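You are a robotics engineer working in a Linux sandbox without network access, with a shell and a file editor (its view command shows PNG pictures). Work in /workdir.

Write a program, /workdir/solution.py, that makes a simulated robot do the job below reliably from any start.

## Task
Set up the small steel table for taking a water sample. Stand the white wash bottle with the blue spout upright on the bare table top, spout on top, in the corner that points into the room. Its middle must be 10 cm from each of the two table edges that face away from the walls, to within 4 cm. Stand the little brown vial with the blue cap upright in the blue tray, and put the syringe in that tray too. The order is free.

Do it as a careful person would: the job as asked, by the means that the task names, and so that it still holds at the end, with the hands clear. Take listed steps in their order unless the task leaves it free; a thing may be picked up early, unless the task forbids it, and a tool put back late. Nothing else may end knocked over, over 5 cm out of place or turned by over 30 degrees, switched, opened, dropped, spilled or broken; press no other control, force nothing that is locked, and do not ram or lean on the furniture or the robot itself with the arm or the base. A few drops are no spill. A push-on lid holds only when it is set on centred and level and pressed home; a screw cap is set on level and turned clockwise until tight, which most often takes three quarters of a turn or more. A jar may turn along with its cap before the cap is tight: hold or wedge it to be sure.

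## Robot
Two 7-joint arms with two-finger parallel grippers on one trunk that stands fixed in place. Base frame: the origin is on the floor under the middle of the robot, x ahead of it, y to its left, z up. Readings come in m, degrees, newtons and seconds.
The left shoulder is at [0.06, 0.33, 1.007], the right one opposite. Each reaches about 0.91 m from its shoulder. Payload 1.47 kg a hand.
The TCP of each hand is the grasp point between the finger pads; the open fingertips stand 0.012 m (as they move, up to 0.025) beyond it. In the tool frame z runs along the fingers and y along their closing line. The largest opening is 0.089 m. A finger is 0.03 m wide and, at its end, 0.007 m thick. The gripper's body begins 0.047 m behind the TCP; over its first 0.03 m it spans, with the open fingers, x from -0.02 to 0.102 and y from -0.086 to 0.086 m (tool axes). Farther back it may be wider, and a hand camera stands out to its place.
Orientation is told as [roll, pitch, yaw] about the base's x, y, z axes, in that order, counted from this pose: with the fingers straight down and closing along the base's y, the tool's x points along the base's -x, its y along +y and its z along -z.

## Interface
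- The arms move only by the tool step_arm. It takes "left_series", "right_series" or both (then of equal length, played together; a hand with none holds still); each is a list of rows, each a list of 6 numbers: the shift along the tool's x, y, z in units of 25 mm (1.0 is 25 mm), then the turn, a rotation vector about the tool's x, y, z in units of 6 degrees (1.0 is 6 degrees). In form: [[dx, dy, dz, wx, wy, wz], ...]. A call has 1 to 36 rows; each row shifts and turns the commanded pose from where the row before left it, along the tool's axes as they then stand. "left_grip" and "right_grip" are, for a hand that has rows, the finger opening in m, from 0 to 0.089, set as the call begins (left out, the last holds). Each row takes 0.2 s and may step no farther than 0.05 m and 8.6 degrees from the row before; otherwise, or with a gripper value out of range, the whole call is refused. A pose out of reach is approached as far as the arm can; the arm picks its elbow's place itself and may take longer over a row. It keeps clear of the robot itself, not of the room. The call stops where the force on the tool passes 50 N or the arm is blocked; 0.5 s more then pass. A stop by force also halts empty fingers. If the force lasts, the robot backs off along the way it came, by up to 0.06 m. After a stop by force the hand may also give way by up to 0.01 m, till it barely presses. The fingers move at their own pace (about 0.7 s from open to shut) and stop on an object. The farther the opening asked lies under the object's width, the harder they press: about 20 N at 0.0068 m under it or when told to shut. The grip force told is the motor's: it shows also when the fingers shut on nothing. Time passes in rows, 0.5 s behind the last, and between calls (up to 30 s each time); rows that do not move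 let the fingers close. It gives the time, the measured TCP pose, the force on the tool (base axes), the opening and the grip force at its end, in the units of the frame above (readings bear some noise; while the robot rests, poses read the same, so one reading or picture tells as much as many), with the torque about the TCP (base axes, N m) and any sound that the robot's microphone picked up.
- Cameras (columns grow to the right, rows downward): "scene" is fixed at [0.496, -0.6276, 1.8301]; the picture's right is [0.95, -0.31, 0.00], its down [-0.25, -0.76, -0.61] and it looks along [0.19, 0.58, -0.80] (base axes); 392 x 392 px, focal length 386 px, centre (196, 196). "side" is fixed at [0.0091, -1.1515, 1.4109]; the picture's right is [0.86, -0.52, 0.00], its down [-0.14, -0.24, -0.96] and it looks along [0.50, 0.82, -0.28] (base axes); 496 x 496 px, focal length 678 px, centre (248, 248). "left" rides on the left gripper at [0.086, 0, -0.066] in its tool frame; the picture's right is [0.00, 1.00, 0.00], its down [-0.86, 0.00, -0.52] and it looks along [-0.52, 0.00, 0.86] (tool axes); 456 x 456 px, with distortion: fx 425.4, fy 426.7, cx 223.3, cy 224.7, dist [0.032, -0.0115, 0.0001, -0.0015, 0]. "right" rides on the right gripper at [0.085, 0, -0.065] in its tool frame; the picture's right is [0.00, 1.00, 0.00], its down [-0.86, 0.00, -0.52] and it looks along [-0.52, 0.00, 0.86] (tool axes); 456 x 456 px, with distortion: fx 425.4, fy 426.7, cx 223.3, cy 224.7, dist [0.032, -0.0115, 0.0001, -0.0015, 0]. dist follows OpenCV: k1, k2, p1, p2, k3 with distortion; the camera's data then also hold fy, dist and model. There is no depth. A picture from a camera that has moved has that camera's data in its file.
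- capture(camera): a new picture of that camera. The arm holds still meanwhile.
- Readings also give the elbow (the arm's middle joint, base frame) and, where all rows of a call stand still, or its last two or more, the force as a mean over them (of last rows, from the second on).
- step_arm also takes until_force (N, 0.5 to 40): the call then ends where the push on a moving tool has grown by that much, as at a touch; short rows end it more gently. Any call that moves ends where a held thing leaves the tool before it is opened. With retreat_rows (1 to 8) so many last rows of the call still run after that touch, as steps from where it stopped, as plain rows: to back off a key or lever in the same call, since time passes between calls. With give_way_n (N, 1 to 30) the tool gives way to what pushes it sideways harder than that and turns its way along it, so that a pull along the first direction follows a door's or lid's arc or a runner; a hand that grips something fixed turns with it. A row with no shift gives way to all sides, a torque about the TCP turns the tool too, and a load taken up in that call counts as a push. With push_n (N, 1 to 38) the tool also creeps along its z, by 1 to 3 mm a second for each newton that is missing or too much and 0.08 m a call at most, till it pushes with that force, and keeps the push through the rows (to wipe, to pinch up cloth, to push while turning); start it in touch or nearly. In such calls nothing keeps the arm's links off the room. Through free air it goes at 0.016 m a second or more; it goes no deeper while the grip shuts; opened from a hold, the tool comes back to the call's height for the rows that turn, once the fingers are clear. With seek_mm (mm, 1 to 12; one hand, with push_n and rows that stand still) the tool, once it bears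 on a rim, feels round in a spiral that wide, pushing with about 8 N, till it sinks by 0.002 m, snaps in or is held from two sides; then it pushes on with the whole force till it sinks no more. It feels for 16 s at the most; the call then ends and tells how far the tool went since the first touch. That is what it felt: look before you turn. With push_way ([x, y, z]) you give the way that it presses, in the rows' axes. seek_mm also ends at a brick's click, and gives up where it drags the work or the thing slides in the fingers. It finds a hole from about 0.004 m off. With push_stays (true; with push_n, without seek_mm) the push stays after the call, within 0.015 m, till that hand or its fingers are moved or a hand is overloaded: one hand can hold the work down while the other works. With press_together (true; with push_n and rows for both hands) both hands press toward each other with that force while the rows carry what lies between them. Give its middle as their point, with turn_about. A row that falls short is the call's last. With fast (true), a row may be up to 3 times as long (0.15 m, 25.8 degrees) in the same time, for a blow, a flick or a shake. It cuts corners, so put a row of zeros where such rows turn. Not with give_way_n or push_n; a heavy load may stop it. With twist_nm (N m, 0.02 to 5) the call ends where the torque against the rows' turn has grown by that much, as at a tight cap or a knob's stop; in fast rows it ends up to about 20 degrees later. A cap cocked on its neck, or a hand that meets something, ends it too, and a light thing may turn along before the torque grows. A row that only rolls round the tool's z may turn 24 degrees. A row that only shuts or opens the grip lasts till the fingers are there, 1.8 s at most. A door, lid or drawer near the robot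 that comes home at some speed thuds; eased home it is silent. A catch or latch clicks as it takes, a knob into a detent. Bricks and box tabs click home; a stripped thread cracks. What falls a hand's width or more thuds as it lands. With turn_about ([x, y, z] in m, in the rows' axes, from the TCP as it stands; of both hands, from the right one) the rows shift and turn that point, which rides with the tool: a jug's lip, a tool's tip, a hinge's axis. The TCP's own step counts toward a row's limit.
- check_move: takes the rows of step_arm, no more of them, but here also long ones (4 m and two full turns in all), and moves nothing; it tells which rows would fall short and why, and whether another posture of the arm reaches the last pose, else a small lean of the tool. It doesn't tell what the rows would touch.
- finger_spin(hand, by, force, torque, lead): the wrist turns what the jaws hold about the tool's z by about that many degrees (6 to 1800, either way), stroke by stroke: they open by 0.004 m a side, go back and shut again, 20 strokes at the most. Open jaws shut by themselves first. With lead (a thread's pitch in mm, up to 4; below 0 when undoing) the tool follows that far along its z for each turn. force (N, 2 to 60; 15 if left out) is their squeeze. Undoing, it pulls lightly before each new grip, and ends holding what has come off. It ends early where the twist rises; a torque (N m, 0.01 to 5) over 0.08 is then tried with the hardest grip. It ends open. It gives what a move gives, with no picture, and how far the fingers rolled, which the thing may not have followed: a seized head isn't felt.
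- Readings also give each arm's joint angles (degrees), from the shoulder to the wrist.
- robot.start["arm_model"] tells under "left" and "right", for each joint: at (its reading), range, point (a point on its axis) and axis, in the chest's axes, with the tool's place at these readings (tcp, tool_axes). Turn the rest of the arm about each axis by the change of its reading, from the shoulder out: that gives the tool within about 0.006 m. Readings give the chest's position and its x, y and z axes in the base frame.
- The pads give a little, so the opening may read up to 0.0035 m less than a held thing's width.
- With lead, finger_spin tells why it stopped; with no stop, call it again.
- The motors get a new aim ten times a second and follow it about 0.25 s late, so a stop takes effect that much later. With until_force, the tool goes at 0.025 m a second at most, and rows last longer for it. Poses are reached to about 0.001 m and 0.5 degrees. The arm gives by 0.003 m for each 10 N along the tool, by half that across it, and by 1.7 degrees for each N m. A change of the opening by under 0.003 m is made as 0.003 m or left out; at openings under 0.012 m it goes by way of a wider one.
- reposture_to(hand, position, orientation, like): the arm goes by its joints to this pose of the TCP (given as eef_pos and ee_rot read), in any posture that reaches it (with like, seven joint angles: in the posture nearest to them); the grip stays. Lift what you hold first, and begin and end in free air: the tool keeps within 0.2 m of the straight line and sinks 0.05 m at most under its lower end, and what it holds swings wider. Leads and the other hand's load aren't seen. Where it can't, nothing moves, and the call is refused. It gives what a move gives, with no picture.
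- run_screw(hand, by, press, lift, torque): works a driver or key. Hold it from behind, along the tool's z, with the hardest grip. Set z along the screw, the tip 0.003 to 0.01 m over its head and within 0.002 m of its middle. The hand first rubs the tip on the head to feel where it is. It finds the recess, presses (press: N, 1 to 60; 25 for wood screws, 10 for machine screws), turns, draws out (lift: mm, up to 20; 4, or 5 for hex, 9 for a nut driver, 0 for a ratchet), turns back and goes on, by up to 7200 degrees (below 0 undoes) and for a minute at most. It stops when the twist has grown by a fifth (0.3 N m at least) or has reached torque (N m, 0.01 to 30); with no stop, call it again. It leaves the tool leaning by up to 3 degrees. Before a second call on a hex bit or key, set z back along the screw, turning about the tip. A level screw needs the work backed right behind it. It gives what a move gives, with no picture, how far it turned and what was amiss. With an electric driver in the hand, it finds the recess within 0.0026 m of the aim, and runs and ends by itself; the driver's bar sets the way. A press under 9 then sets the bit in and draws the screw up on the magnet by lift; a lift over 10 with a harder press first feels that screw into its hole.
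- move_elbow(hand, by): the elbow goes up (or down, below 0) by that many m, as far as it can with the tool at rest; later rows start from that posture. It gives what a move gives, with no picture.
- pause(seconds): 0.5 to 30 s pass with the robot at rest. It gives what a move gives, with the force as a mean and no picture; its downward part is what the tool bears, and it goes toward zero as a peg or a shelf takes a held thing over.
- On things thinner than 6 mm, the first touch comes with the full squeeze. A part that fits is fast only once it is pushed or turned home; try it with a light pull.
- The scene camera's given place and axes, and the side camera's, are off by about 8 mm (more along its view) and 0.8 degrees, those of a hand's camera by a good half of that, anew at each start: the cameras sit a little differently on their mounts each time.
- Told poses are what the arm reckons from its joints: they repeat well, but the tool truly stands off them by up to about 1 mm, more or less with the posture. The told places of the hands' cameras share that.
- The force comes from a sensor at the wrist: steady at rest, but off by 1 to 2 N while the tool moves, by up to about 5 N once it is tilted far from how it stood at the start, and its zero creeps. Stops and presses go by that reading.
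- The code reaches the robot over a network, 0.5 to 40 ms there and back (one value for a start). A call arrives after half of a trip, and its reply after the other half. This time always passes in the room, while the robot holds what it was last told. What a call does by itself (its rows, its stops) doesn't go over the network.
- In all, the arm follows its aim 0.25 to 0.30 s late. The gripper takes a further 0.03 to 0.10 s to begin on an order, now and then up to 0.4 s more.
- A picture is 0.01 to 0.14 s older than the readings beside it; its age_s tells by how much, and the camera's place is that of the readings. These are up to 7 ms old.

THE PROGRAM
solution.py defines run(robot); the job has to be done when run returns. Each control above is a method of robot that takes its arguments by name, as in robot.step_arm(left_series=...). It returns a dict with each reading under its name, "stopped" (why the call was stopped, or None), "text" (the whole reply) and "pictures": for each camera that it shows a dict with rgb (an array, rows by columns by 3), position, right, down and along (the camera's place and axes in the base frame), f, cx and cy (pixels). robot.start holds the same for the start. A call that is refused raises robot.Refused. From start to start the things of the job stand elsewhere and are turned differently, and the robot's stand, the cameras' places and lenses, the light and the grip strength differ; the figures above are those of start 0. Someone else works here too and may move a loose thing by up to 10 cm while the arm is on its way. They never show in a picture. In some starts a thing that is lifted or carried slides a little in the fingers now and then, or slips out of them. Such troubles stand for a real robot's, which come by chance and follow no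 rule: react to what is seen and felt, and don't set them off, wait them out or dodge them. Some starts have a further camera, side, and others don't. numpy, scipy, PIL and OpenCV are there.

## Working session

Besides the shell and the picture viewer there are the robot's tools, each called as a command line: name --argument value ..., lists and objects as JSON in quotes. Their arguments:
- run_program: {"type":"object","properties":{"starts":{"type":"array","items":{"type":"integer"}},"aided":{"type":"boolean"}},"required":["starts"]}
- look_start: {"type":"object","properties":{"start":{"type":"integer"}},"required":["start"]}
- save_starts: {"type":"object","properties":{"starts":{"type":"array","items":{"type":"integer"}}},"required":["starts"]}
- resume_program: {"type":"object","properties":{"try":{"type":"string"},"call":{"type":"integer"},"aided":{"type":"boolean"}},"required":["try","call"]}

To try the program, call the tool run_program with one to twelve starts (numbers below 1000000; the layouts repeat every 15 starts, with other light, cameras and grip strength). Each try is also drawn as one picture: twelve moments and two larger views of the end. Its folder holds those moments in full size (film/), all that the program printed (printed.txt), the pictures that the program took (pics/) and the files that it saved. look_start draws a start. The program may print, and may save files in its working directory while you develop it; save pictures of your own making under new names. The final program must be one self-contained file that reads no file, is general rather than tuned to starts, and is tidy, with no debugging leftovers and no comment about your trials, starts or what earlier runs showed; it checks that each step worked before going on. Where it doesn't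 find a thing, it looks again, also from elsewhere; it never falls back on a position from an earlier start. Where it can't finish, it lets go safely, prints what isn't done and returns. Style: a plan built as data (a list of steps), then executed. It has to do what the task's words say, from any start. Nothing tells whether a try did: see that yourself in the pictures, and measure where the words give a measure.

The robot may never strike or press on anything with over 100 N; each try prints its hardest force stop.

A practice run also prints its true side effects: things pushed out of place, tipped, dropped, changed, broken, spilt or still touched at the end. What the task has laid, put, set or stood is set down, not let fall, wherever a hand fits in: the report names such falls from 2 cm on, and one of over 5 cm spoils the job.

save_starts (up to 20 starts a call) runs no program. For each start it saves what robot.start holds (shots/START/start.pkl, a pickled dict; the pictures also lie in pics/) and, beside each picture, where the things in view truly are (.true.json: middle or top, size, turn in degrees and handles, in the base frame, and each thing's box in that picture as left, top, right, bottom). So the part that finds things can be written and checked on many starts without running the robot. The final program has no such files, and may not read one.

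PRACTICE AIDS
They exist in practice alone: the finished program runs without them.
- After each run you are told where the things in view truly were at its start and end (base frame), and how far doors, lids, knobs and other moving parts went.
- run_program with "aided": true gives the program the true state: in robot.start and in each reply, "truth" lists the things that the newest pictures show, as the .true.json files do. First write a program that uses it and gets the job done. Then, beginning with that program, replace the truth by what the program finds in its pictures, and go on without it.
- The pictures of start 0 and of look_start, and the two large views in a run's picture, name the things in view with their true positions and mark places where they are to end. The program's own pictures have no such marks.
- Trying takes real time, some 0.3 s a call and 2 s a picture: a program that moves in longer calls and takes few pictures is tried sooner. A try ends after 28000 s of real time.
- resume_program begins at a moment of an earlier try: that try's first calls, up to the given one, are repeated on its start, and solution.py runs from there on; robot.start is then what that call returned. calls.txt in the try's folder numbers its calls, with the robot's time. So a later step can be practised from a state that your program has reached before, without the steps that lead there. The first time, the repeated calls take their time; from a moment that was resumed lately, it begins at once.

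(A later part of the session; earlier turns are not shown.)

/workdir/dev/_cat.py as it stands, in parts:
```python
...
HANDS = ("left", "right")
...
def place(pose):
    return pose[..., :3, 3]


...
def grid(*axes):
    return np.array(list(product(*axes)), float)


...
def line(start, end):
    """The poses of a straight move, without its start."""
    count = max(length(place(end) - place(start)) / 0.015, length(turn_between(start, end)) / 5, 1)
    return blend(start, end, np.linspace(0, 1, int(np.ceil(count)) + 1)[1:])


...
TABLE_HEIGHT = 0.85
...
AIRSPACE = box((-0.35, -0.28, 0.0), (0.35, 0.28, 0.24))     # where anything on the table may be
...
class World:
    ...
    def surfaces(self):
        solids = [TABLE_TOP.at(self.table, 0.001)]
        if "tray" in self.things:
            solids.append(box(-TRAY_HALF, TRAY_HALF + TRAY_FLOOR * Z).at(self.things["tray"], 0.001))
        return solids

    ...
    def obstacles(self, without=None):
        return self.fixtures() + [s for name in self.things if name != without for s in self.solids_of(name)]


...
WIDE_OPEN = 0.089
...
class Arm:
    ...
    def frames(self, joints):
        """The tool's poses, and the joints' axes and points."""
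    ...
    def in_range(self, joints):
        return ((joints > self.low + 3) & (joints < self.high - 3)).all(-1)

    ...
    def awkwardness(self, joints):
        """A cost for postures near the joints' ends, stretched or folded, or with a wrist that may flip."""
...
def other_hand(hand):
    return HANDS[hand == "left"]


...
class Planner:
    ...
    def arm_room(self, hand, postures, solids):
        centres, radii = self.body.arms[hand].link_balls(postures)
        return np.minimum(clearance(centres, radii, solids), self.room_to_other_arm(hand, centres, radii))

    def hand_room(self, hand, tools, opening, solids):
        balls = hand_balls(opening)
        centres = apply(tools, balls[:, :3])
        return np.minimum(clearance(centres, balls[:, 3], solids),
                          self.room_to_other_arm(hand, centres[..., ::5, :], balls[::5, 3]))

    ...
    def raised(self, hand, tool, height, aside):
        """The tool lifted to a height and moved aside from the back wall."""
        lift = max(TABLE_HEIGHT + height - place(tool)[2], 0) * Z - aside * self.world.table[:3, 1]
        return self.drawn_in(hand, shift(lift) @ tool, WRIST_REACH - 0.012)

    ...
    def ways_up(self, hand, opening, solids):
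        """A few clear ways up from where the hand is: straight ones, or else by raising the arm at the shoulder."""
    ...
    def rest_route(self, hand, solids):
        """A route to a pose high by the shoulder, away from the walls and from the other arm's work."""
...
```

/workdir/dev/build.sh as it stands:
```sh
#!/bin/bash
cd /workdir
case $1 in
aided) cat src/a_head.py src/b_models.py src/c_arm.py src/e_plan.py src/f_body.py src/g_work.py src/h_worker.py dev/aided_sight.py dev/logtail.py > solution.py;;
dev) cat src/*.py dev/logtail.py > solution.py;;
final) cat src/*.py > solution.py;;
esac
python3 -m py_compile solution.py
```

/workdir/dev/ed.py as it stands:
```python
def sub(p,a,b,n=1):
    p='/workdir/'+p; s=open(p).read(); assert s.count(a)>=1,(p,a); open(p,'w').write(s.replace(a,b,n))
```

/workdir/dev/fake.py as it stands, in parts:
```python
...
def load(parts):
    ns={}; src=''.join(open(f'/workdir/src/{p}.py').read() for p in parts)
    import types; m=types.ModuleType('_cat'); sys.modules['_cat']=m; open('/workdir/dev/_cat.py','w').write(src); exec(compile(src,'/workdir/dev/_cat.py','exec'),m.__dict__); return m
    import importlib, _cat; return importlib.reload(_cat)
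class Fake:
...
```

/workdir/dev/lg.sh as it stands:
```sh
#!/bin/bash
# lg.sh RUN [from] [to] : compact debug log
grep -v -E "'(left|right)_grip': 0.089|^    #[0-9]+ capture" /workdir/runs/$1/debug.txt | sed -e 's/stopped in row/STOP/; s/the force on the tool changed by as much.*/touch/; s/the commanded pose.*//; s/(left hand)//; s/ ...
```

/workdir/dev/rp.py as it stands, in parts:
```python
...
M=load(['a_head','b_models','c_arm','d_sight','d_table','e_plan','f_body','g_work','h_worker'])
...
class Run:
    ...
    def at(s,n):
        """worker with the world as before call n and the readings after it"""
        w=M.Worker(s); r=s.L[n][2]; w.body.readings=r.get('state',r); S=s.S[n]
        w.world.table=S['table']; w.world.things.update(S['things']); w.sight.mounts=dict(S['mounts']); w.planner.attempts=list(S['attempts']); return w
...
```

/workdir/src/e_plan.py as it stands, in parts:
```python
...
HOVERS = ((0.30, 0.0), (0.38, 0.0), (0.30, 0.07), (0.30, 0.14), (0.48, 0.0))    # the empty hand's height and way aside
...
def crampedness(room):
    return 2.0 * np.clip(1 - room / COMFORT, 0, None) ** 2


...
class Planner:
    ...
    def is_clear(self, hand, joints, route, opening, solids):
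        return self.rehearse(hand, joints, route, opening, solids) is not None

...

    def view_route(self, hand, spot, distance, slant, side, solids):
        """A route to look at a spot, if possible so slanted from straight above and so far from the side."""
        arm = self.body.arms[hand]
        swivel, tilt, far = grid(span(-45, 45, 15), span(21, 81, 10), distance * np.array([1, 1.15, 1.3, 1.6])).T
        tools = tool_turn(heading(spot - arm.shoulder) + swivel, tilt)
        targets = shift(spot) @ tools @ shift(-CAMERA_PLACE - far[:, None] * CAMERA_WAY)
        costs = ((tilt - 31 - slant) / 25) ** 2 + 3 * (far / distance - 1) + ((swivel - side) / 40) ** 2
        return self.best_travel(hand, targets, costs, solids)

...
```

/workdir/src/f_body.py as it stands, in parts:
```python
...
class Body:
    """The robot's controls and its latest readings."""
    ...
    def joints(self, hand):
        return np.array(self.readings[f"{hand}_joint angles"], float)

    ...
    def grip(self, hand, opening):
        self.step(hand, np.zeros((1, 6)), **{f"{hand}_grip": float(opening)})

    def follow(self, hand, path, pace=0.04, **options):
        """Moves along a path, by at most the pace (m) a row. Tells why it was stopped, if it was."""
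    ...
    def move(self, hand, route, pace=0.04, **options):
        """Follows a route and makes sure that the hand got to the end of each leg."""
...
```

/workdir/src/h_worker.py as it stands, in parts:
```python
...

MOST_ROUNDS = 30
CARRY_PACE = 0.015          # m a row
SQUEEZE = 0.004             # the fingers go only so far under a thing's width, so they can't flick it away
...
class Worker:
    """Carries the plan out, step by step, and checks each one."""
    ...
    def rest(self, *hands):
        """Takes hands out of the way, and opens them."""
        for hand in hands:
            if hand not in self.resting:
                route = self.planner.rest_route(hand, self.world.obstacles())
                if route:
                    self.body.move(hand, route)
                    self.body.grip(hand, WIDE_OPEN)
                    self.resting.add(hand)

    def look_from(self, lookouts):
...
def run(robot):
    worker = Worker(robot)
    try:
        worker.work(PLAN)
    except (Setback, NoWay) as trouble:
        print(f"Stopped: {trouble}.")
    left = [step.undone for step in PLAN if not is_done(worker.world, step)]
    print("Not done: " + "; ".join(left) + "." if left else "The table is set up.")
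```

```bash
cd /workdir; dev/lg.sh 027_start166 | grep -v "^#" | head -90; grep -h "REFUSED\|LEANT\|another posture\|no rest" runs/027_*/debug.txt | head
```

```text
SURVEY
table [0.7861 0.0069 0.85  ] -44.92 6 views [-2.   0.9  5.3] [-8.1  0.   2.2]
find tray 6v 0.76 [0.895 0.118 0.85 ] up 32
find bottle 6v 0.81 [ 0.87  -0.338  0.965] up 105
find glasses 6v 0.79 [ 0.98  -0.145  0.85 ] up -46
find syringe 6v 0.64 [0.736 0.286 0.861] lying 142
find vial 6v 0.71 [0.525 0.15  0.88 ] up 0
TRANSFER bottle right cost 0.9 tilt 80 at 0.086 op 0.089 el 0.0 to [0.482 0.056 0.965]
find bottle 1v 0.79 [ 0.869 -0.337  0.965] up 104
find bottle 1v 0.78 [ 0.87  -0.337  0.965] up 104
find bottle 1v 0.75 [ 0.867 -0.337  0.965] up 109
find bottle 1v 0.63 [ 0.868 -0.337  0.965] up 112
find bottle 1v 0.77 [ 0.868 -0.336  0.965] up -35
touch 0.3 mm
find bottle 1v 0.83 [0.484 0.058 0.965] up -142
TRANSFER syringe left cost 2.3 tilt 13 at 0.059 op 0.046 el -40.0 to [ 0.588 -0.092  0.861]
find syringe 1v 0.70 [0.735 0.286 0.861] lying 142
find syringe 1v 0.67 [0.735 0.286 0.861] lying 142
find syringe 1v 0.62 [0.735 0.285 0.861] lying 145
find syringe 1v 0.17 [0.735 0.285 0.861] lying 145
!! move_thing the syringe isn't where it should be
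SURVEY
table [0.7866 0.0073 0.85  ] -44.88 6 views [-2.4  0.7  4.9] [-8.   0.5  2.2]
find tray 6v 0.70 [0.895 0.117 0.85 ] up 32
find bottle 6v 0.74 [0.485 0.056 0.965] up 143
find glasses 6v 0.77 [ 0.981 -0.144  0.85 ] up -45
find syringe 6v 0.63 [0.783 0.247 0.861] lying 142
find vial 6v 0.76 [0.525 0.151 0.88 ] up 0
TRANSFER syringe left cost 1.7 tilt 13 at 0.059 op 0.046 el -40.0 to [0.687 0.205 0.861]
find syringe 1v 0.64 [0.784 0.248 0.861] lying 142
find syringe 1v 0.78 [0.782 0.247 0.861] lying 140
find syringe 1v 0.70 [0.783 0.246 0.861] lying 141
find syringe 1v 0.57 [0.782 0.247 0.861] lying 140
find syringe 1v 0.62 [0.896 0.172 0.861] lying -57
!! move_thing the syringe isn't where it should be
SURVEY
table [0.7864 0.0075 0.85  ] -44.88 6 views [-2.4  0.7  4.6] [-7.8  0.5  2.1]
find tray 6v 0.75 [0.894 0.119 0.85 ] up 32
find bottle 6v 0.76 [0.485 0.056 0.965] up 142
find glasses 6v 0.79 [ 0.981 -0.144  0.85 ] up -45
find syringe 6v 0.62 [0.783 0.247 0.861] lying 142
find vial 6v 0.75 [0.524 0.151 0.88 ] up 0
TRANSFER syringe left cost 3.3 tilt 30 at 0.067 op 0.046 el -40.0 to [ 0.663 -0.117  0.861]
find syringe 1v 0.68 [0.783 0.247 0.861] lying 143
find syringe 1v 0.68 [0.782 0.247 0.861] lying 141
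find syringe 1v 0.68 [0.783 0.245 0.861] lying 140
find syringe 1v 0.63 [0.782 0.246 0.861] lying 140
find syringe 1v 0.58 [0.784 0.246 0.861] lying 140
touch -0.2 mm
find syringe 1v 0.72 [ 0.663 -0.117  0.861] lying -165
TRANSFER syringe left cost 2.5 tilt 41 at 0.073 op 0.046 el -40.0 to [0.887 0.093 0.865]
find syringe 1v 0.73 [ 0.663 -0.117  0.861] lying -164
find syringe 1v 0.68 [ 0.663 -0.118  0.861] lying -165
find syringe 1v 0.69 [ 0.663 -0.118  0.861] lying -165
find syringe 1v 0.72 [ 0.663 -0.118  0.861] lying -164
find syringe 1v 0.65 [ 0.665 -0.118  0.861] lying -165
touch 0.8 mm
find syringe 1v 0.67 [0.887 0.093 0.865] lying -179
TRANSFER vial left cost 2.7 tilt 30 at 0.051 op 0.057 el 0.0 to [0.798 0.12  0.884]
find vial 1v 0.77 [0.524 0.15  0.88 ] up 0
find vial 1v 0.82 [0.524 0.15  0.88 ] up 0
find vial 1v 0.81 [0.525 0.15  0.88 ] up 0
find vial 1v 0.79 [0.525 0.149 0.88 ] up 0
find vial 1v 0.68 [0.525 0.149 0.88 ] up 0
touch -0.3 mm
find vial 1v 0.64 [0.798 0.12  0.884] up 90
SURVEY
table [0.7869 0.0078 0.85  ] -44.89 6 views [-1.7  1.   5.4] [-7.5  0.6  2.3]
find tray 6v 0.70 [0.896 0.12  0.85 ] up 33
find bottle 6v 0.73 [0.486 0.058 0.965] up 147
find glasses 6v 0.78 [ 0.981 -0.144  0.85 ] up -46
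find syringe 6v 0.50 [0.891 0.095 0.865] lying -179
find vial 6v 0.55 [0.799 0.121 0.884] up 90
find syringe 8v 0.53 [0.89  0.094 0.865] lying -179
  !! no rest left
  !! no rest left
  !! no rest right
  !! no rest right
  !! no rest right
  !! no rest right
  !! no rest right
  !! no rest right
  !! no rest right
  !! no rest right
```

View /workdir/runs/027_start166/film.png

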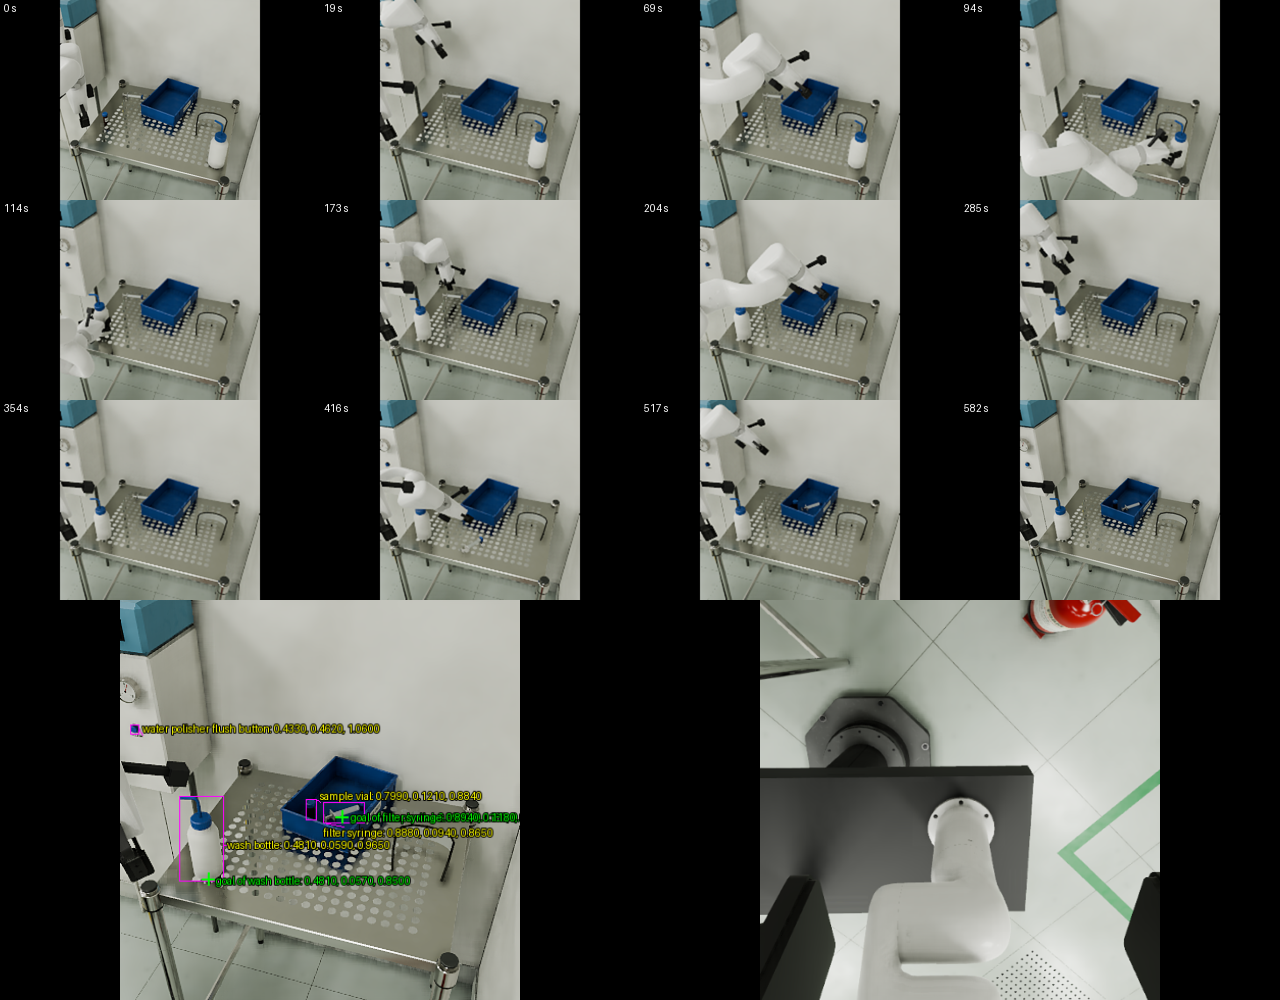

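```bash
cd /workdir && grep -c "no rest" runs/02[2-7]_*/debug.txt | grep -v ":0"; for r in $(grep -l "no rest" runs/027_*/debug.txt); do echo $r; grep -n -B6 -A6 "no rest" $r | cut -c1-150 | head -70; done
```

```text
runs/027_start163/debug.txt:2
runs/027_start172/debug.txt:9
runs/027_start163/debug.txt
47-      find syringe 1v 0.69 [0.63  0.288 0.861] lying 164
48-    #69 capture left
49-      find syringe 1v 0.79 [0.63  0.288 0.861] lying 165
50-    #71 t182.6 left {'left_grip': 0.046} z 0.9332 w 0.046 g 0.1 F [0.0, 0.7, 0.4]  
51-  !! move_thing the syringe can't be taken and carried like that
52-SURVEY
53:  !! no rest left
54:  !! no rest left
55-    #75 capture right
56-    #78 t223.9 right {'right_grip': 0.089} z 1.3067 w 0.0889 g 0.0 F [-0.3, 0.2, 0.0]  
57-    #84 capture left
58-    #87 capture left
59-    #90 t240.9 left {'left_grip': 0.089} z 1.3071 w 0.0889 g 0.1 F [0.3, -0.3, -0.6]  
60-    #93 capture right
runs/027_start172/debug.txt
123-    #151 t279.6 right {} z 0.9877 w 0.0694 g 14.4 F [-0.2, 0.1, -5.4]  
124-    #152 t284.2 right {'until_force': 3.0} z 0.9634 w 0.0694 g 14.4 F [-0.3, 0.3, -4.2] stopped in row 20 (right hand): the force on the tool chan
125-   touch 1.0 mm
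126-    #153 t285.2 right {'right_grip': 0.089} z 0.9637 w 0.089 g 0.1 F [-0.2, 0.4, -0.4]  
127-    #155 capture right
128-      find bottle 1v 0.79 [0.448 0.024 0.965] up -60
129:  !! no rest right
130-SURVEY
131:  !! no rest right
132:  !! no rest right
133-    #158 capture left
134:  !! no rest right
135-    #160 capture left
136:  !! no rest right
137-    #163 capture left
138-    #166 t348.5 left {'left_grip': 0.089} z 1.3067 w 0.089 g 0.2 F [0.4, 0.4, 0.1]  
139:  !! no rest right
140-    #170 capture left
141-    #174 t378.0 left {'left_grip': 0.089} z 1.3073 w 0.089 g 0.0 F [-0.1, 0.5, 0.4]  
142:  !! no rest right
143-    #178 capture left
144-    #182 t411.9 left {'left_grip': 0.089} z 1.3069 w 0.089 g 0.1 F [0.2, 0.3, 0.1]  
145:  !! no rest right
146-    #186 capture left
147-    #187 capture right
148-  table [ 0.7496 -0.0291  0.85  ] -45.07 6 views [ 1.9 -1.3 -2.7] [ -3.   -2.2 -11. ]
149-      find tray 6v 0.87 [ 0.669 -0.017  0.85 ] up 43
150-      find bottle 6v 0.80 [0.448 0.021 0.965] up -55
151-      find glasses 6v 0.79 [ 0.974 -0.103  0.85 ] up -45
152-      find syringe 6v 0.62 [ 0.67  -0.019  0.865] lying 150
153-      find vial 6v 0.59 [ 0.609 -0.076  0.884] up 0
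154-    #191 t445.3 left {'left_grip': 0.089} z 1.3066 w 0.089 g 0.0 F [0.0, -0.2, 0.0]  
155:  !! no rest right
```

```bash
cd /workdir && cat > dev/dbg.py <<'EOF'
from rp import *
for name,n in (('027_start172',155),('027_start163',71)):
    R=Run(name); w=R.at(n+(0 if name.endswith('172') else 1)); h='right' if name.endswith('172') else 'left'
    if name.endswith('163'):
        for k in range(69,76): print(k,R.L[k][0],R.L[k][1].get('hand') if R.L[k][1] else '', [x for x in R.L[k][1] if 'series' in x])
    P=w.planner; B=w.body; arm=B.arms[h]; solids=w.world.obstacles()
    print(name,B.joints(h),B.tool(h)[:3,3],B.tool(h)[:3,2],'other',B.joints(M.other_hand(h)),B.tool(M.other_hand(h))[:3,3])
    tool=B.tool(h); j=B.joints(h)
    for height,aside in M.HOVERS:
        path=M.line(tool,P.raised(h,tool,height,aside)); post=arm.follow(j,path)
        if post is None: print(height,aside,'cannot follow'); continue
        post=np.r_[j[None],post]; tools=arm.frames(post)[0]
        print(height,aside,'hand',P.hand_room(h,tools,0.089,solids).round(3),'\n   arm',P.arm_room(h,post,solids+w.world.surfaces()).round(3))
    print('ways up',len(list(P.ways_up(h,0.089,solids))))
    print('rest',P.rest_route(h,solids) is not None)
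EOF
cd dev && python3 dbg.py
```

```text
027_start172 [-73.2  24.7 122.7 163.6  19.1 -44.3 -30.9] [ 0.414 -0.013  1.021] [ 0.663  0.664 -0.345] other [ 30.7 -33.6  -0.3  89.5  -0.2 114.    0.3] [0.268 0.21  1.307]
0.3 0.0 cannot follow
0.38 0.0 cannot follow
0.3 0.07 cannot follow
0.3 0.14 cannot follow
0.48 0.0 cannot follow
ways up 2
rest False
69 capture None []
70 step_arm None ['left_series']
71 step_arm None ['left_series']
72 step_arm None ['left_series']
73 reposture_to right []
74 reposture_to right []
75 capture None []
027_start163 [ 23.9  44.  -37.2  52.3  21.5  99.6 160.3] [0.663 0.278 1.004] [-0.17   0.045 -0.985] other [ -9.2 -33.5  -0.5  89.3  -0.2 114.1   0.2] [ 0.296 -0.372  1.307]
0.3 0.0 hand [0.099 0.098 0.092 0.086 0.08  0.075 0.069 0.063 0.057 0.052 0.046 0.041 0.036] 
   arm [ 0.    -0.003 -0.006 -0.008 -0.01  -0.011 -0.011 -0.011 -0.015 -0.018 -0.02  -0.021 -0.021]
0.38 0.0 hand [0.099 0.097 0.09  0.083 0.077 0.07  0.063 0.057 0.05  0.044 0.038 0.033 0.029 0.025 0.023 0.021 0.021 0.022 0.025 0.023] 
   arm [ 0.    -0.004 -0.006 -0.009 -0.01  -0.01  -0.011 -0.015 -0.018 -0.02  -0.021 -0.021 -0.023 -0.027 -0.028 -0.027 -0.021 -0.014 -0.004  0.006]
0.3 0.07 hand [0.099 0.1   0.097 0.094 0.091 0.088 0.085 0.083 0.081 0.079 0.079 0.079 0.079] 
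   arm [ 0.    -0.001 -0.001 -0.001  0.001  0.002  0.004  0.007  0.007  0.008  0.009  0.01   0.013]
0.3 0.14 cannot follow
0.48 0.0 cannot follow
ways up 0
rest False
```

View /workdir/runs/027_start172/film.png

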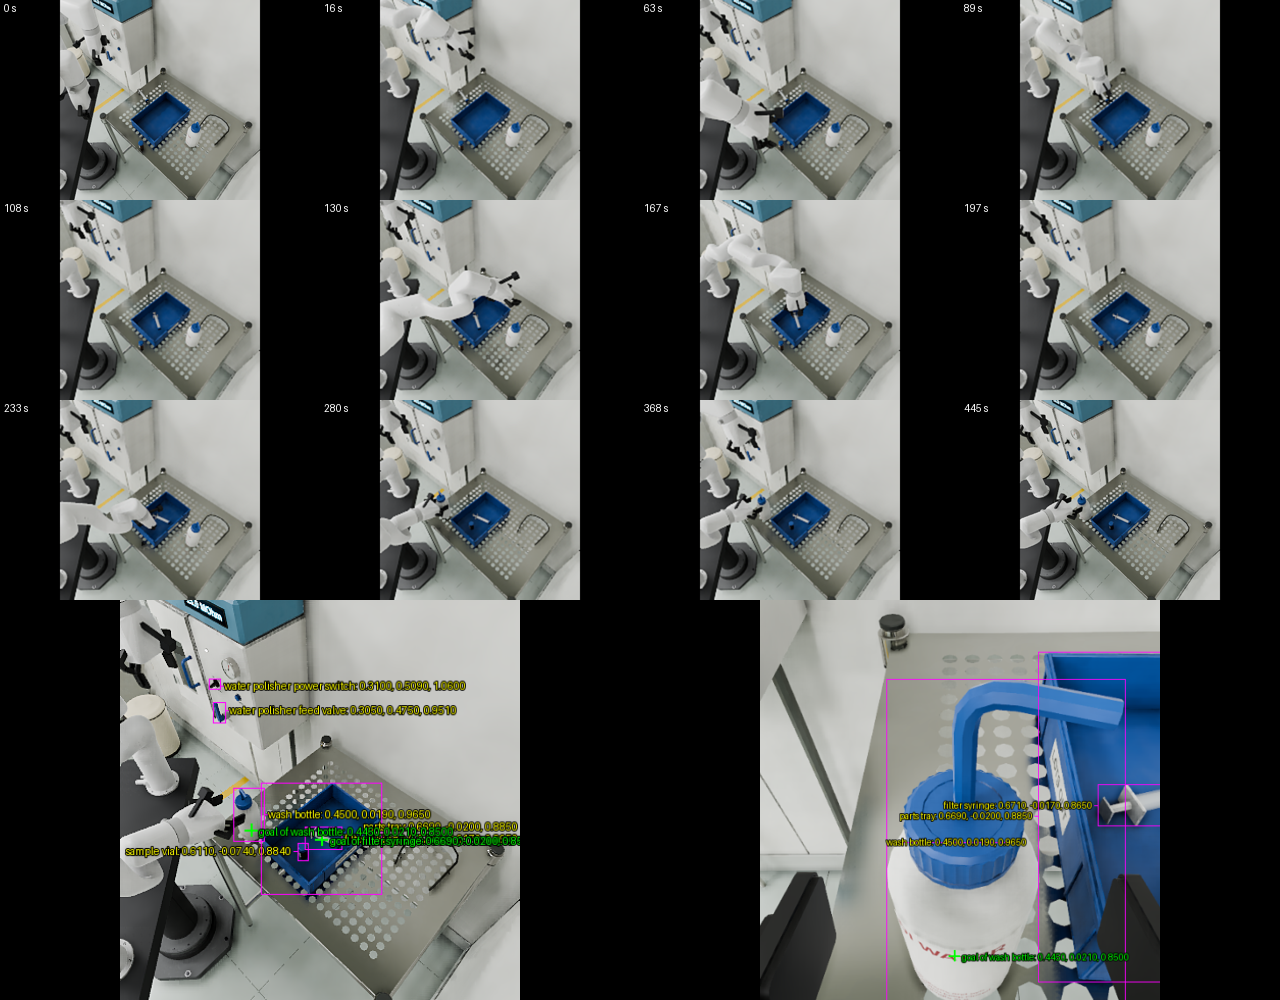

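```bash
cd /workdir && cat > dev/dbg.py <<'EOF'
from rp import *
R=Run('027_start172')
for k in range(128,157):
    kind,kw,r=R.L[k]
    if kind!='capture': print(k,kind[:4],np.array(r['right_joint angles']).round(),np.array(r['right_eef_pos']),np.array(r['right_elbow']))
w=R.at(155); h='right'; P=w.planner; B=w.body; arm=B.arms[h]; solids=w.world.obstacles(); j=B.joints(h)
rest=np.array([-9.2,-33.5,-0.5,89.3,-0.2,114.1,0.2])
for rise,risen in P.ways_up(h,0.089,solids):
    print('risen',risen,arm.frames(risen[None])[0][0,:3,3])
    ac=np.linspace(risen,rest,25); tools=arm.frames(ac)[0]
    print(tools[:,:3,3].T)
    print('air',P.hand_room(h,tools,0.089,[M.AIRSPACE.at(w.world.table,0.005)]))
    print('hand',P.hand_room(h,tools,0.089,solids)); print('arm',P.arm_room(h,ac,solids+w.world.surfaces()))
EOF
cd dev && python3 dbg.py; grep TRANSFER /workdir/runs/027_start172/debug.txt /workdir/runs/026_start157/debug.txt /workdir/runs/023_start142/debug.txt /workdir/runs/023_start127/debug.txt
```

```text
129 step [19.  9.  6. 83.  1. 68. -6.] [ 0.602 -0.079  1.15 ] [ 0.15  -0.293  1.288]
130 repo [  4. -14.   2.  87.   1.  92.  -3.] [ 0.479 -0.28   1.261] [ 0.04  -0.329  1.304]
131 repo [-10. -33.  -0.  89.  -0. 114.   0.] [ 0.297 -0.372  1.307] [-0.055 -0.311  1.281]
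132 step [-10. -33.  -0.  89.  -0. 114.   0.] [ 0.297 -0.372  1.307] [-0.055 -0.311  1.281]
133 step [-10. -34.  -0.  89.  -0. 114.   0.] [ 0.296 -0.371  1.307] [-0.056 -0.311  1.28 ]
134 repo [ -8. -14.   9.  90.  12.  74. -17.] [ 0.541 -0.267  1.283] [ 0.041 -0.319  1.304]
135 repo [ -2.   5.  13.  91.  28.  35. -35.] [ 0.707 -0.181  1.238] [ 0.137 -0.322  1.294]
136 repo [-12.  24.  33.  93.  40.  -5. -52.] [ 0.799 -0.182  1.15 ] [ 0.224 -0.335  1.256]
138 step [-27.  44.  55. 101.  26. -26. -57.] [ 0.799 -0.183  1.02 ] [ 0.28  -0.393  1.197]
140 step [-26.  46.  54. 100.  25. -26. -57.] [ 0.804 -0.18   1.007] [ 0.289 -0.392  1.187]
141 step [-23.  50.  53.  96.  23. -27. -58.] [ 0.816 -0.175  0.987] [ 0.303 -0.387  1.17 ]
143 step [-20.  55.  50.  91.  22. -26. -58.] [ 0.834 -0.168  0.963] [ 0.317 -0.379  1.148]
145 step [-20.  55.  51.  91.  22. -26. -58.] [ 0.834 -0.169  0.964] [ 0.317 -0.379  1.148]
146 step [-19.  51.  49.  91.  24. -24. -58.] [ 0.833 -0.169  0.986] [ 0.31  -0.374  1.163]
147 step [-53.  48.  73. 125.  11. -31. -56.] [ 0.715 -0.221  0.987] [ 0.238 -0.482  1.192]
148 step [-80.  50.  88. 146.   3. -29. -56.] [ 0.615 -0.25   0.987] [ 0.152 -0.542  1.195]
149 step [-78.  45.  97. 159.   8. -39. -53.] [ 0.534 -0.165  0.987] [ 0.155 -0.518  1.217]
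150 step [-66.  38. 103. 166.  15. -51. -46.] [ 0.455 -0.083  0.987] [ 0.177 -0.467  1.244]
151 step [-39.  20.  85. 157.  10. -50. -25.] [0.442 0.016 0.988] [ 0.174 -0.354  1.281]
152 step [-28.  26.  74. 156.  10. -56. -29.] [0.442 0.016 0.963] [ 0.207 -0.35   1.265]
153 step [-28.  26.  74. 156.  10. -56. -29.] [0.442 0.016 0.964] [ 0.207 -0.349  1.265]
154 step [-73.  25. 123. 164.  19. -44. -31.] [ 0.414 -0.013  1.021] [ 0.13  -0.41   1.285]
156 repo [-73.  25. 122. 164.  19. -44. -31.] [ 0.414 -0.013  1.021] [ 0.13  -0.409  1.285]
risen [-73.2   9.7 122.7 163.6  19.1 -44.3 -30.9] [ 0.415 -0.016  0.968]
[[ 0.415  0.432  0.448  0.463  0.479  0.493  0.507  0.519  0.531  0.54   0.548  0.553  0.555  0.554  0.549  0.541  0.529  0.513  0.493  0.468  0.44   0.409  0.374  0.336  0.296]
 [-0.016 -0.017 -0.019 -0.024 -0.031 -0.041 -0.052 -0.064 -0.078 -0.093 -0.109 -0.126 -0.143 -0.161 -0.18  -0.198 -0.217 -0.237 -0.256 -0.276 -0.295 -0.315 -0.334 -0.354 -0.373]
 [ 0.968  0.953  0.94   0.93   0.923  0.92   0.921  0.925  0.933  0.945  0.96   0.979  1.001  1.026  1.053  1.082  1.111  1.141  1.171  1.2    1.227  1.252  1.274  1.292  1.307]]
air [-0.073 -0.085 -0.095 -0.1   -0.098 -0.099 -0.099 -0.101 -0.106 -0.109 -0.11  -0.104 -0.095 -0.083 -0.059 -0.034 -0.007  0.028  0.065  0.104  0.145  0.186  0.2    0.2    0.2  ]
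hand [ 0.013 -0.004 -0.02  -0.037 -0.034 -0.023 -0.012 -0.008 -0.01  -0.003  0.013  0.032  0.056  0.069  0.087  0.111  0.138  0.169  0.2    0.2    0.2    0.2    0.2    0.2    0.2  ]
arm [0.156 0.147 0.142 0.14  0.136 0.126 0.117 0.112 0.106 0.103 0.106 0.116 0.132 0.153 0.155 0.152 0.15  0.148 0.148 0.149 0.151 0.155 0.159 0.166 0.173]
risen [-73.2  -5.3 122.7 163.6  19.1 -44.3 -30.9] [ 0.42  -0.033  0.918]
[[ 0.42   0.438  0.455  0.472  0.488  0.502  0.516  0.528  0.538  0.546  0.551  0.554  0.554  0.55   0.544  0.534  0.52   0.503  0.482  0.458  0.431  0.401  0.368  0.333  0.296]
 [-0.033 -0.034 -0.038 -0.043 -0.049 -0.057 -0.066 -0.076 -0.087 -0.099 -0.113 -0.127 -0.142 -0.159 -0.176 -0.194 -0.212 -0.231 -0.251 -0.271 -0.292 -0.312 -0.333 -0.353 -0.373]
 [ 0.918  0.912  0.908  0.907  0.91   0.915  0.924  0.936  0.95   0.968  0.988  1.01   1.034  1.06   1.086  1.114  1.141  1.168  1.194  1.219  1.242  1.262  1.28   1.295  1.307]]
air [-0.068 -0.079 -0.095 -0.099 -0.096 -0.097 -0.102 -0.107 -0.106 -0.113 -0.111 -0.104 -0.085 -0.063 -0.036 -0.008  0.02   0.052  0.087  0.122  0.159  0.196  0.2    0.2    0.2  ]
hand [ 0.009 -0.008 -0.022 -0.026 -0.017 -0.007 -0.003 -0.01  -0.005  0.012  0.033  0.043  0.049  0.065  0.088  0.116  0.146  0.178  0.2    0.2    0.2    0.2    0.2    0.2    0.2  ]
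arm [0.133 0.124 0.119 0.119 0.123 0.12  0.113 0.108 0.106 0.104 0.109 0.121 0.13  0.13  0.129 0.13  0.131 0.133 0.136 0.14  0.145 0.15  0.157 0.165 0.173]
/workdir/runs/027_start172/debug.txt:TRANSFER syringe left cost 0.2 tilt 10 at 0.043 op 0.046 el 0.0 to [ 0.642 -0.043  0.865]
/workdir/runs/027_start172/debug.txt:TRANSFER syringe left cost 0.1 tilt 10 at 0.059 op 0.046 el 0.0 to [ 0.672 -0.018  0.865]
/workdir/runs/027_start172/debug.txt:TRANSFER vial right cost 0.1 tilt 20 at 0.052 op 0.057 el 0.0 to [ 0.614 -0.072  0.884]
/workdir/runs/027_start172/debug.txt:TRANSFER bottle right cost 3.5 tilt 70 at 0.112 op 0.089 el 0.0 to [0.447 0.021 0.965]
/workdir/runs/026_start157/debug.txt:TRANSFER syringe left cost 0.2 tilt 10 at 0.043 op 0.046 el 0.0 to [ 0.643 -0.043  0.865]
/workdir/runs/026_start157/debug.txt:TRANSFER vial right cost 0.1 tilt 20 at 0.052 op 0.057 el 0.0 to [0.716 0.025 0.884]
/workdir/runs/026_start157/debug.txt:TRANSFER bottle right cost 3.9 tilt 80 at 0.111 op 0.089 el -40.0 to [0.446 0.022 0.965]
/workdir/runs/023_start142/debug.txt:TRANSFER syringe left cost 0.3 tilt 10 at 0.043 op 0.046 el 0.0 to [ 0.644 -0.045  0.865]
/workdir/runs/023_start142/debug.txt:TRANSFER vial right cost 0.1 tilt 20 at 0.052 op 0.057 el 0.0 to [0.716 0.024 0.884]
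/workdir/runs/023_start142/debug.txt:TRANSFER bottle right cost 3.3 tilt 70 at 0.112 op 0.089 el 0.0 to [0.448 0.02  0.965]
/workdir/runs/023_start127/debug.txt:TRANSFER syringe left cost 0.2 tilt 10 at 0.043 op 0.046 el 0.0 to [ 0.641 -0.043  0.865]
/workdir/runs/023_start127/debug.txt:TRANSFER vial right cost 0.1 tilt 20 at 0.052 op 0.057 el 0.0 to [0.713 0.026 0.884]
/workdir/runs/023_start127/debug.txt:TRANSFER bottle right cost 3.3 tilt 70 at 0.112 op 0.089 el 0.0 to [0.447 0.021 0.965]
/workdir/runs/023_start127/debug.txt:TRANSFER bottle right cost 2.4 tilt 70 at 0.087 op 0.089 el 0.0 to [0.447 0.021 0.965]
```

```bash
cd /workdir && python3 - <<'EOF'
import sys; sys.path.insert(0,'dev')
from ed import sub
sub('src/e_plan.py','''    def view_route(self''','''    def sidestep(self, hand, solids):
        """A short route by the joints that gains the most in room, height and ease of posture; or None."""
        arm, joints, opening = self.body.arms[hand], self.body.joints(hand), self.body.opening(hand)
        ends = joints + grid(*[(0, -5, 5)] * 6, [0])
        tools = arm.frames(ends)[0]
        rooms = self.hand_room(hand, tools, opening, solids), self.arm_room(hand, ends, solids)
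        costs = sum(crampedness(room / 2) for room in rooms) + arm.awkwardness(ends) + (ends[:, 2] / 90) ** 2
        costs += 20 * np.abs(place(tools)[:, 2] - TABLE_HEIGHT - HOVERS[-1][0])
        for i in np.argsort(costs)[:(costs < costs[0]).sum()]:
            route = [np.linspace(joints, ends[i], 6)[1:]]
            if arm.in_range(ends[i]) and self.is_clear(hand, joints, route, opening, solids):
                return route
        return None

    def view_route(self''')
sub('src/h_worker.py','''        """Takes hands out of the way, and opens them."""
        for hand in hands:
            if hand not in self.resting:
                route = self.planner.rest_route(hand, self.world.obstacles())
                if route:
                    self.body.move(hand, route)
                    self.body.grip(hand, WIDE_OPEN)
                    self.resting.add(hand)
''','''        """Takes hands out of the way, and opens them. One that is hemmed in edges into the open first."""
        solids = self.world.obstacles()
        for hand in hands:
            for _ in range(MOST_SIDESTEPS):
                if hand in self.resting:
                    break
                if route := self.planner.rest_route(hand, solids):
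                    self.body.move(hand, route)
                    self.body.grip(hand, WIDE_OPEN)
                    self.resting.add(hand)
                elif route := self.planner.sidestep(hand, solids):
                    self.body.move(hand, route)
                else:
                    break
''')
sub('src/h_worker.py','''MOST_ROUNDS = 30
''','''MOST_ROUNDS, MOST_SIDESTEPS = 30, 12
''')
sub('src/h_worker.py','''    print("Not done: "''','''    left += [f"the {hand} hand isn't out of the way" for hand in HANDS if hand not in worker.resting]
    print("Not done: "''')
EOF
python3 --version
cat > dev/dbg.py <<'EOF'
from rp import *
import time
for name,n,h in (('027_start172',155,'right'),('027_start163',72,'left')):
    R=Run(name); w=R.at(n)
    F=Fake(M,0); F.start=R.start; F.r=dict(w.body.readings); F.body=M.Body(F); w.body.robot=F
    P=w.planner; B=w.body; solids=w.world.obstacles()
    for k in range(12):
        t=time.time(); r=P.rest_route(h,solids); t1=time.time()-t
        print(k,B.joints(h).round(),B.tool(h)[:3,3],B.tool(h)[:3,2],P.hand_room(h,B.tool(h)[None],B.opening(h),solids),P.arm_room(h,B.joints(h)[None],solids),bool(r),round(t1,1))
        if r:
            for leg in r: print('    leg',leg.shape,leg[-1].round() if leg.ndim==2 else leg[-1][:3,3])
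            break
        s=P.sidestep(h,solids)
        if not s: print('none'); break
        B.move(h,s)
EOF
cd dev && python3 dbg.py
```

```text
Python 3.13.15
0 [-73.  25. 123. 164.  19. -44. -31.] [ 0.414 -0.013  1.021] [ 0.663  0.664 -0.345] [0.028] [0.195] False 11.5
1 [-68.  30. 128. 159.  14. -49. -31.] [0.375 0.045 1.127] [ 0.585  0.806 -0.087] [0.041] [0.168] False 10.8
2 [-73.  35. 133. 154.   9. -54. -31.] [0.387 0.019 1.239] [0.609 0.771 0.187] [0.042] [0.181] False 9.7
3 [-78.  40. 133. 149.   4. -59. -31.] [ 0.422 -0.054  1.326] [0.661 0.627 0.412] [0.092] [0.177] False 9.6
4 [-73.  45. 128. 149.  -1. -59. -31.] [ 0.425 -0.059  1.328] [0.624 0.641 0.446] [0.098] [0.185] False 9.7
5 [-78.  50. 123. 144.   4. -59. -31.] [ 0.515 -0.174  1.33 ] [0.802 0.412 0.433] [0.2] [0.2] True 9.5
    leg (12, 7) [-78.  20. 123. 144.   4. -59. -31.]
    leg (68, 7) [-85. -13.  -0.  74.   4. 110. -23.]
    leg (10, 4, 4) [ 0.21  -0.59   1.307]
0 [ 24.  44. -37.  52.  22. 100. 160.] [0.663 0.278 1.004] [-0.17   0.045 -0.985] [0.098] [0.] False 18.9
1 [ 29.  39. -32.  47.  16.  95. 160.] [0.681 0.196 1.084] [ 0.061  0.051 -0.997] [0.153] [0.039] True 0.1
    leg (6, 4, 4) [0.632 0.206 1.15 ]
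    leg (65, 7) [ 30. -33.  -0.  89.   0. 114.  -0.]
    leg (1, 4, 4) [0.268 0.21  1.307]
```

```bash
cd /workdir && python3 - <<'EOF'
import sys; sys.path.insert(0,'dev')
from ed import sub
sub('src/e_plan.py','(0, -5, 5)','(0, -3, 3)')
sub('src/e_plan.py','np.linspace(joints, ends[i], 6)[1:]','np.linspace(joints, ends[i], 5)[1:]')
sub('src/h_worker.py','MOST_ROUNDS, MOST_SIDESTEPS = 30, 12','MOST_ROUNDS, MOST_SIDESTEPS = 30, 20')
EOF
(cd dev && python3 dbg.py)
cat > dev/exp_rest.py <<'EOF'

import pickle as _pk
def run(robot):
    L=_pk.load(open('/workdir/runs/027_start172/log.pkl','rb')); S=_pk.load(open('/workdir/runs/027_start172/snaps.pkl','rb'))[155]
    class R:
        Refused=robot.Refused; start={**L[0][2],**robot.start}
        def __getattr__(s,name):
            def f(**kw):
                out=getattr(robot,name)(**kw)
                if name!='capture': print(name[:4],np.round(kw.get('like',0)).astype(int),np.round(out['right_joint angles']).astype(int),out['right_eef_pos'],out['stopped'] or '','LEANT' if 'leant' in out['text'] else '')
                return out
            return f
    w=Worker(R()); w.world.table=S['table']; w.world.things.update(S['things']); w.resting.add('left')
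    w.rest('right'); print(w.resting)
EOF
cat src/*.py dev/exp_rest.py > solution.py
```

```text
0 [-73.  25. 123. 164.  19. -44. -31.] [ 0.414 -0.013  1.021] [ 0.663  0.664 -0.345] [0.028] [0.195] False 12.1
1 [-76.  28. 126. 161.  19. -47. -31.] [ 0.434 -0.02   1.077] [ 0.718  0.662 -0.214] [0.026] [0.2] False 14.0
2 [-79.  31. 129. 158.  16. -50. -31.] [ 0.445 -0.027  1.143] [ 0.745  0.664 -0.055] [0.056] [0.2] False 10.6
3 [-76.  34. 132. 155.  13. -53. -31.] [ 0.418 -0.004  1.21 ] [0.688 0.718 0.109] [0.083] [0.189] False 10.5
4 [-76.  37. 135. 152.  10. -56. -31.] [ 0.403 -0.011  1.276] [0.652 0.707 0.273] [0.056] [0.175] False 10.4
5 [-73.  40. 135. 149.   7. -59. -31.] [ 0.391 -0.021  1.328] [0.611 0.68  0.405] [0.05] [0.164] False 9.2
6 [-76.  43. 132. 149.   4. -59. -31.] [ 0.423 -0.062  1.331] [0.657 0.621 0.427] [0.099] [0.18] False 10.4
7 [-76.  40. 129. 146.   4. -59. -31.] [ 0.45  -0.068  1.33 ] [0.696 0.585 0.416] [0.107] [0.174] True 10.1
    leg (12, 7) [-76.  10. 129. 146.   4. -59. -31.]
    leg (68, 7) [-63. -14. -16.  74.  -0. 110. -19.]
    leg (10, 4, 4) [ 0.21  -0.59   1.307]
0 [ 24.  44. -37.  52.  22. 100. 160.] [0.663 0.278 1.004] [-0.17   0.045 -0.985] [0.098] [0.] False 20.0
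1 [ 27.  41. -34.  49.  18.  97. 160.] [0.676 0.229 1.05 ] [-0.033  0.057 -0.998] [0.111] [0.023] True 0.2
    leg (16, 4, 4) [0.533 0.252 1.23 ]
    leg (33, 7) [ 33. -33. -19.  80.   4. 130.  81.]
    leg (33, 7) [ 30. -33.  -0.  89.   0. 114.  -0.]
    leg (1, 4, 4) [0.268 0.21  1.307]
```

resume_program --try "runs/027_start172" --call 154

```text
start 172: the program ran to its end; ended at 405 s after 18 calls; force stops 0; side effects: none; picture: runs/028_start172/film.png
truly, at the start (base frame, m): sample vial middle [0.553, -0.191, 0.88], turned -94.0 degrees; blue parts tray top [0.669, -0.02, 0.854], turned -137.0 degrees; filter syringe middle [0.551, 0.179, 0.861], turned 122.0 degrees; wash bottle middle [0.841, -0.172, 0.965], turned -84.0 degrees; service table top [0.75, -0.028, 0.85], turned 135.0 degrees; water polisher flush button middle [0.398, 0.426, 1.06], slid to -0.0 (shut 0.0, open 0.003); water polisher power switch middle [0.31, 0.509, 1.06], turned to 90.0 degrees (shut 0.0, open 90.0); water polisher feed valve middle [0.305, 0.475, 0.951], turned to 90.0 degrees (shut 0.0, open 90.0)
truly, at the end (base frame, m): sample vial middle [0.611, -0.074, 0.884], turned -94.0 degrees; blue parts tray top [0.669, -0.02, 0.854], turned -137.0 degrees; filter syringe middle [0.671, -0.017, 0.865], turned 150.0 degrees; wash bottle middle [0.45, 0.019, 0.965], turned -58.0 degrees; service table top [0.75, -0.028, 0.85], turned 135.0 degrees; water polisher flush button middle [0.398, 0.426, 1.06], slid to -0.0 (shut 0.0, open 0.003); water polisher power switch middle [0.31, 0.509, 1.06], turned to 90.0 degrees (shut 0.0, open 90.0); water polisher feed valve middle [0.305, 0.475, 0.951], turned to 90.0 degrees (shut 0.0, open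 90.0)
truly, parts that move: water polisher flush button slides from 0 (shut) to 3 (open) mm: -0 at the start, -0 to -0 on the way, -0 at the end; water polisher power switch turns from 0 (shut) to 90 (open) degrees: 90 at the start, 90 to 90 on the way, 90 at the end; water polisher feed valve turns from 0 (shut) to 90 (open) degrees: 90 at the start, 90 to 90 on the way, 90 at the end
repo [-76  28 126 161  19 -47 -31] [-75  28 125 160  20 -48 -32] [0.4346, -0.0193, 1.078]  
repo [-78  31 128 158  16 -51 -32] [-77  32 127 157  18 -51 -34] [0.4453, -0.0267, 1.1424]  
repo [-74  35 130 154  15 -54 -34] [-74  35 131 154  16 -54 -33] [0.4194, -0.0047, 1.2082]  
repo [-74  38 134 151  12 -57 -33] [-74  38 134 152  13 -57 -34] [0.4057, -0.0125, 1.2739]  
repo [-77  41 137 148  10 -57 -34] [-75  42 136 148  11 -57 -36] [0.4041, -0.0372, 1.33]  
repo [-72  42 134 148   8 -60 -36] [-72  42 134 148   8 -60 -36] [0.4027, -0.0366, 1.3304]  
repo [-72  39 131 146   5 -57 -36] [-71  40 130 145   6 -57 -38] [0.4199, -0.0252, 1.3297]  
repo [-74  43 127 145   3 -57 -38] [-74  44 127 146   3 -57 -38] [0.4518, -0.0671, 1.3295]  
repo [-74  40 124 142   3 -57 -38] [-73  41 124 142   3 -57 -39] [0.4778, -0.0748, 1.3296]  
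repo [-73  26 124 142   3 -57 -39] [-71  27 123 142   3 -57 -40] [0.4547, 0.0012, 1.2875]  
repo [-73  11 124 142   3 -57 -39] [-68  12 119 142   3 -58 -41] [0.4341, 0.0644, 1.2257]  
repo [-62   5  99 129   2 -22 -31] [-62   4  98 129   2 -22 -30] [0.5725, 0.0276, 1.1544]  
repo [-51  -2  73 115   2  13 -23] [-49  -2  71 115   2  13 -24] [0.6472, -0.0876, 1.1378]  
repo [-41  -8  48 102   1  48 -15] [-40  -8  48 102   1  48 -16] [0.6324, -0.2333, 1.1885]  
repo [-30 -15  23  88   0  83  -7] [-30 -15  23  88   1  82  -8] [0.5184, -0.3603, 1.2698]  
repo [-20 -21   0  76   0 115   0] [-19 -21  -1  76   0 115   0] [0.341, -0.4328, 1.33]  
step 0 [-19 -24   0  84   0 111   0] [0.3427, -0.4323, 1.3066]  
step 0 [-19 -24   0  84   0 111   0] [0.3428, -0.4322, 1.3067]  
{'left', 'right'}
```

```bash
cd /workdir && dev/build.sh final
wc -l solution.py; awk 'length>120{print FILENAME": "FNR}' solution.py
grep -n -i -E "pickle|open\(|truth|debug|runs/|start [0-9]|trial|earlier run|layout|TODO" solution.py
python3 -m pyflakes solution.py 2>&1 | head; grep -n "print(" solution.py; tail -12 solution.py; grep -n -A16 "def sidestep" solution.py; grep -n -A18 "def rest(self" solution.py; ls runs | tail -3
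```

```text
1776 solution.py
python3.13: No module named pyflakes
1764:                print(f"Trying anew: {trouble}.")
1773:        print(f"Stopped: {trouble}.")
1776:    print("Not done: " + "; ".join(left) + "." if left else "The table is set up.")
        self.rest(*HANDS)


def run(robot):
    worker = Worker(robot)
    try:
        worker.work(PLAN)
    except (Setback, NoWay) as trouble:
        print(f"Stopped: {trouble}.")
    left = [step.undone for step in PLAN if not is_done(worker.world, step)]
    left += [f"the {hand} hand isn't out of the way" for hand in HANDS if hand not in worker.resting]
    print("Not done: " + "; ".join(left) + "." if left else "The table is set up.")
1078:    def sidestep(self, hand, solids):
1079-        """A short route by the joints that gains the most in room, height and ease of posture; or None."""
1080-        arm, joints, opening = self.body.arms[hand], self.body.joints(hand), self.body.opening(hand)
1081-        ends = joints + grid(*[(0, -3, 3)] * 6, [0])
1082-        tools = arm.frames(ends)[0]
1083-        rooms = self.hand_room(hand, tools, opening, solids), self.arm_room(hand, ends, solids)
1084-        costs = sum(crampedness(room / 2) for room in rooms) + arm.awkwardness(ends) + (ends[:, 2] / 90) ** 2
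1085-        costs += 20 * np.abs(place(tools)[:, 2] - TABLE_HEIGHT - HOVERS[-1][0])
1086-        for i in np.argsort(costs)[:(costs < costs[0]).sum()]:
1087-            route = [np.linspace(joints, ends[i], 5)[1:]]
1088-            if arm.in_range(ends[i]) and self.is_clear(hand, joints, route, opening, solids):
1089-                return route
1090-        return None
1091-
1092-    def view_route(self, hand, spot, distance, slant, side, solids):
1093-        """A route to look at a spot, if possible so slanted from straight above and so far from the side."""
1094-        arm = self.body.arms[hand]
1573:    def rest(self, *hands):
1574-        """Takes hands out of the way, and opens them. One that is hemmed in edges into the open first."""
1575-        solids = self.world.obstacles()
1576-        for hand in hands:
1577-            for _ in range(MOST_SIDESTEPS):
1578-                if hand in self.resting:
1579-                    break
1580-                if route := self.planner.rest_route(hand, solids):
1581-                    self.body.move(hand, route)
1582-                    self.body.grip(hand, WIDE_OPEN)
1583-                    self.resting.add(hand)
1584-                elif route := self.planner.sidestep(hand, solids):
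1585-                    self.body.move(hand, route)
1586-                else:
1587-                    break
1588-
1589-    def look_from(self, lookouts):
1590-        """Views from the lookouts, each by the nearest hand that gets there."""
1591-        views = []
027_start177
027_start189
028_start172
```

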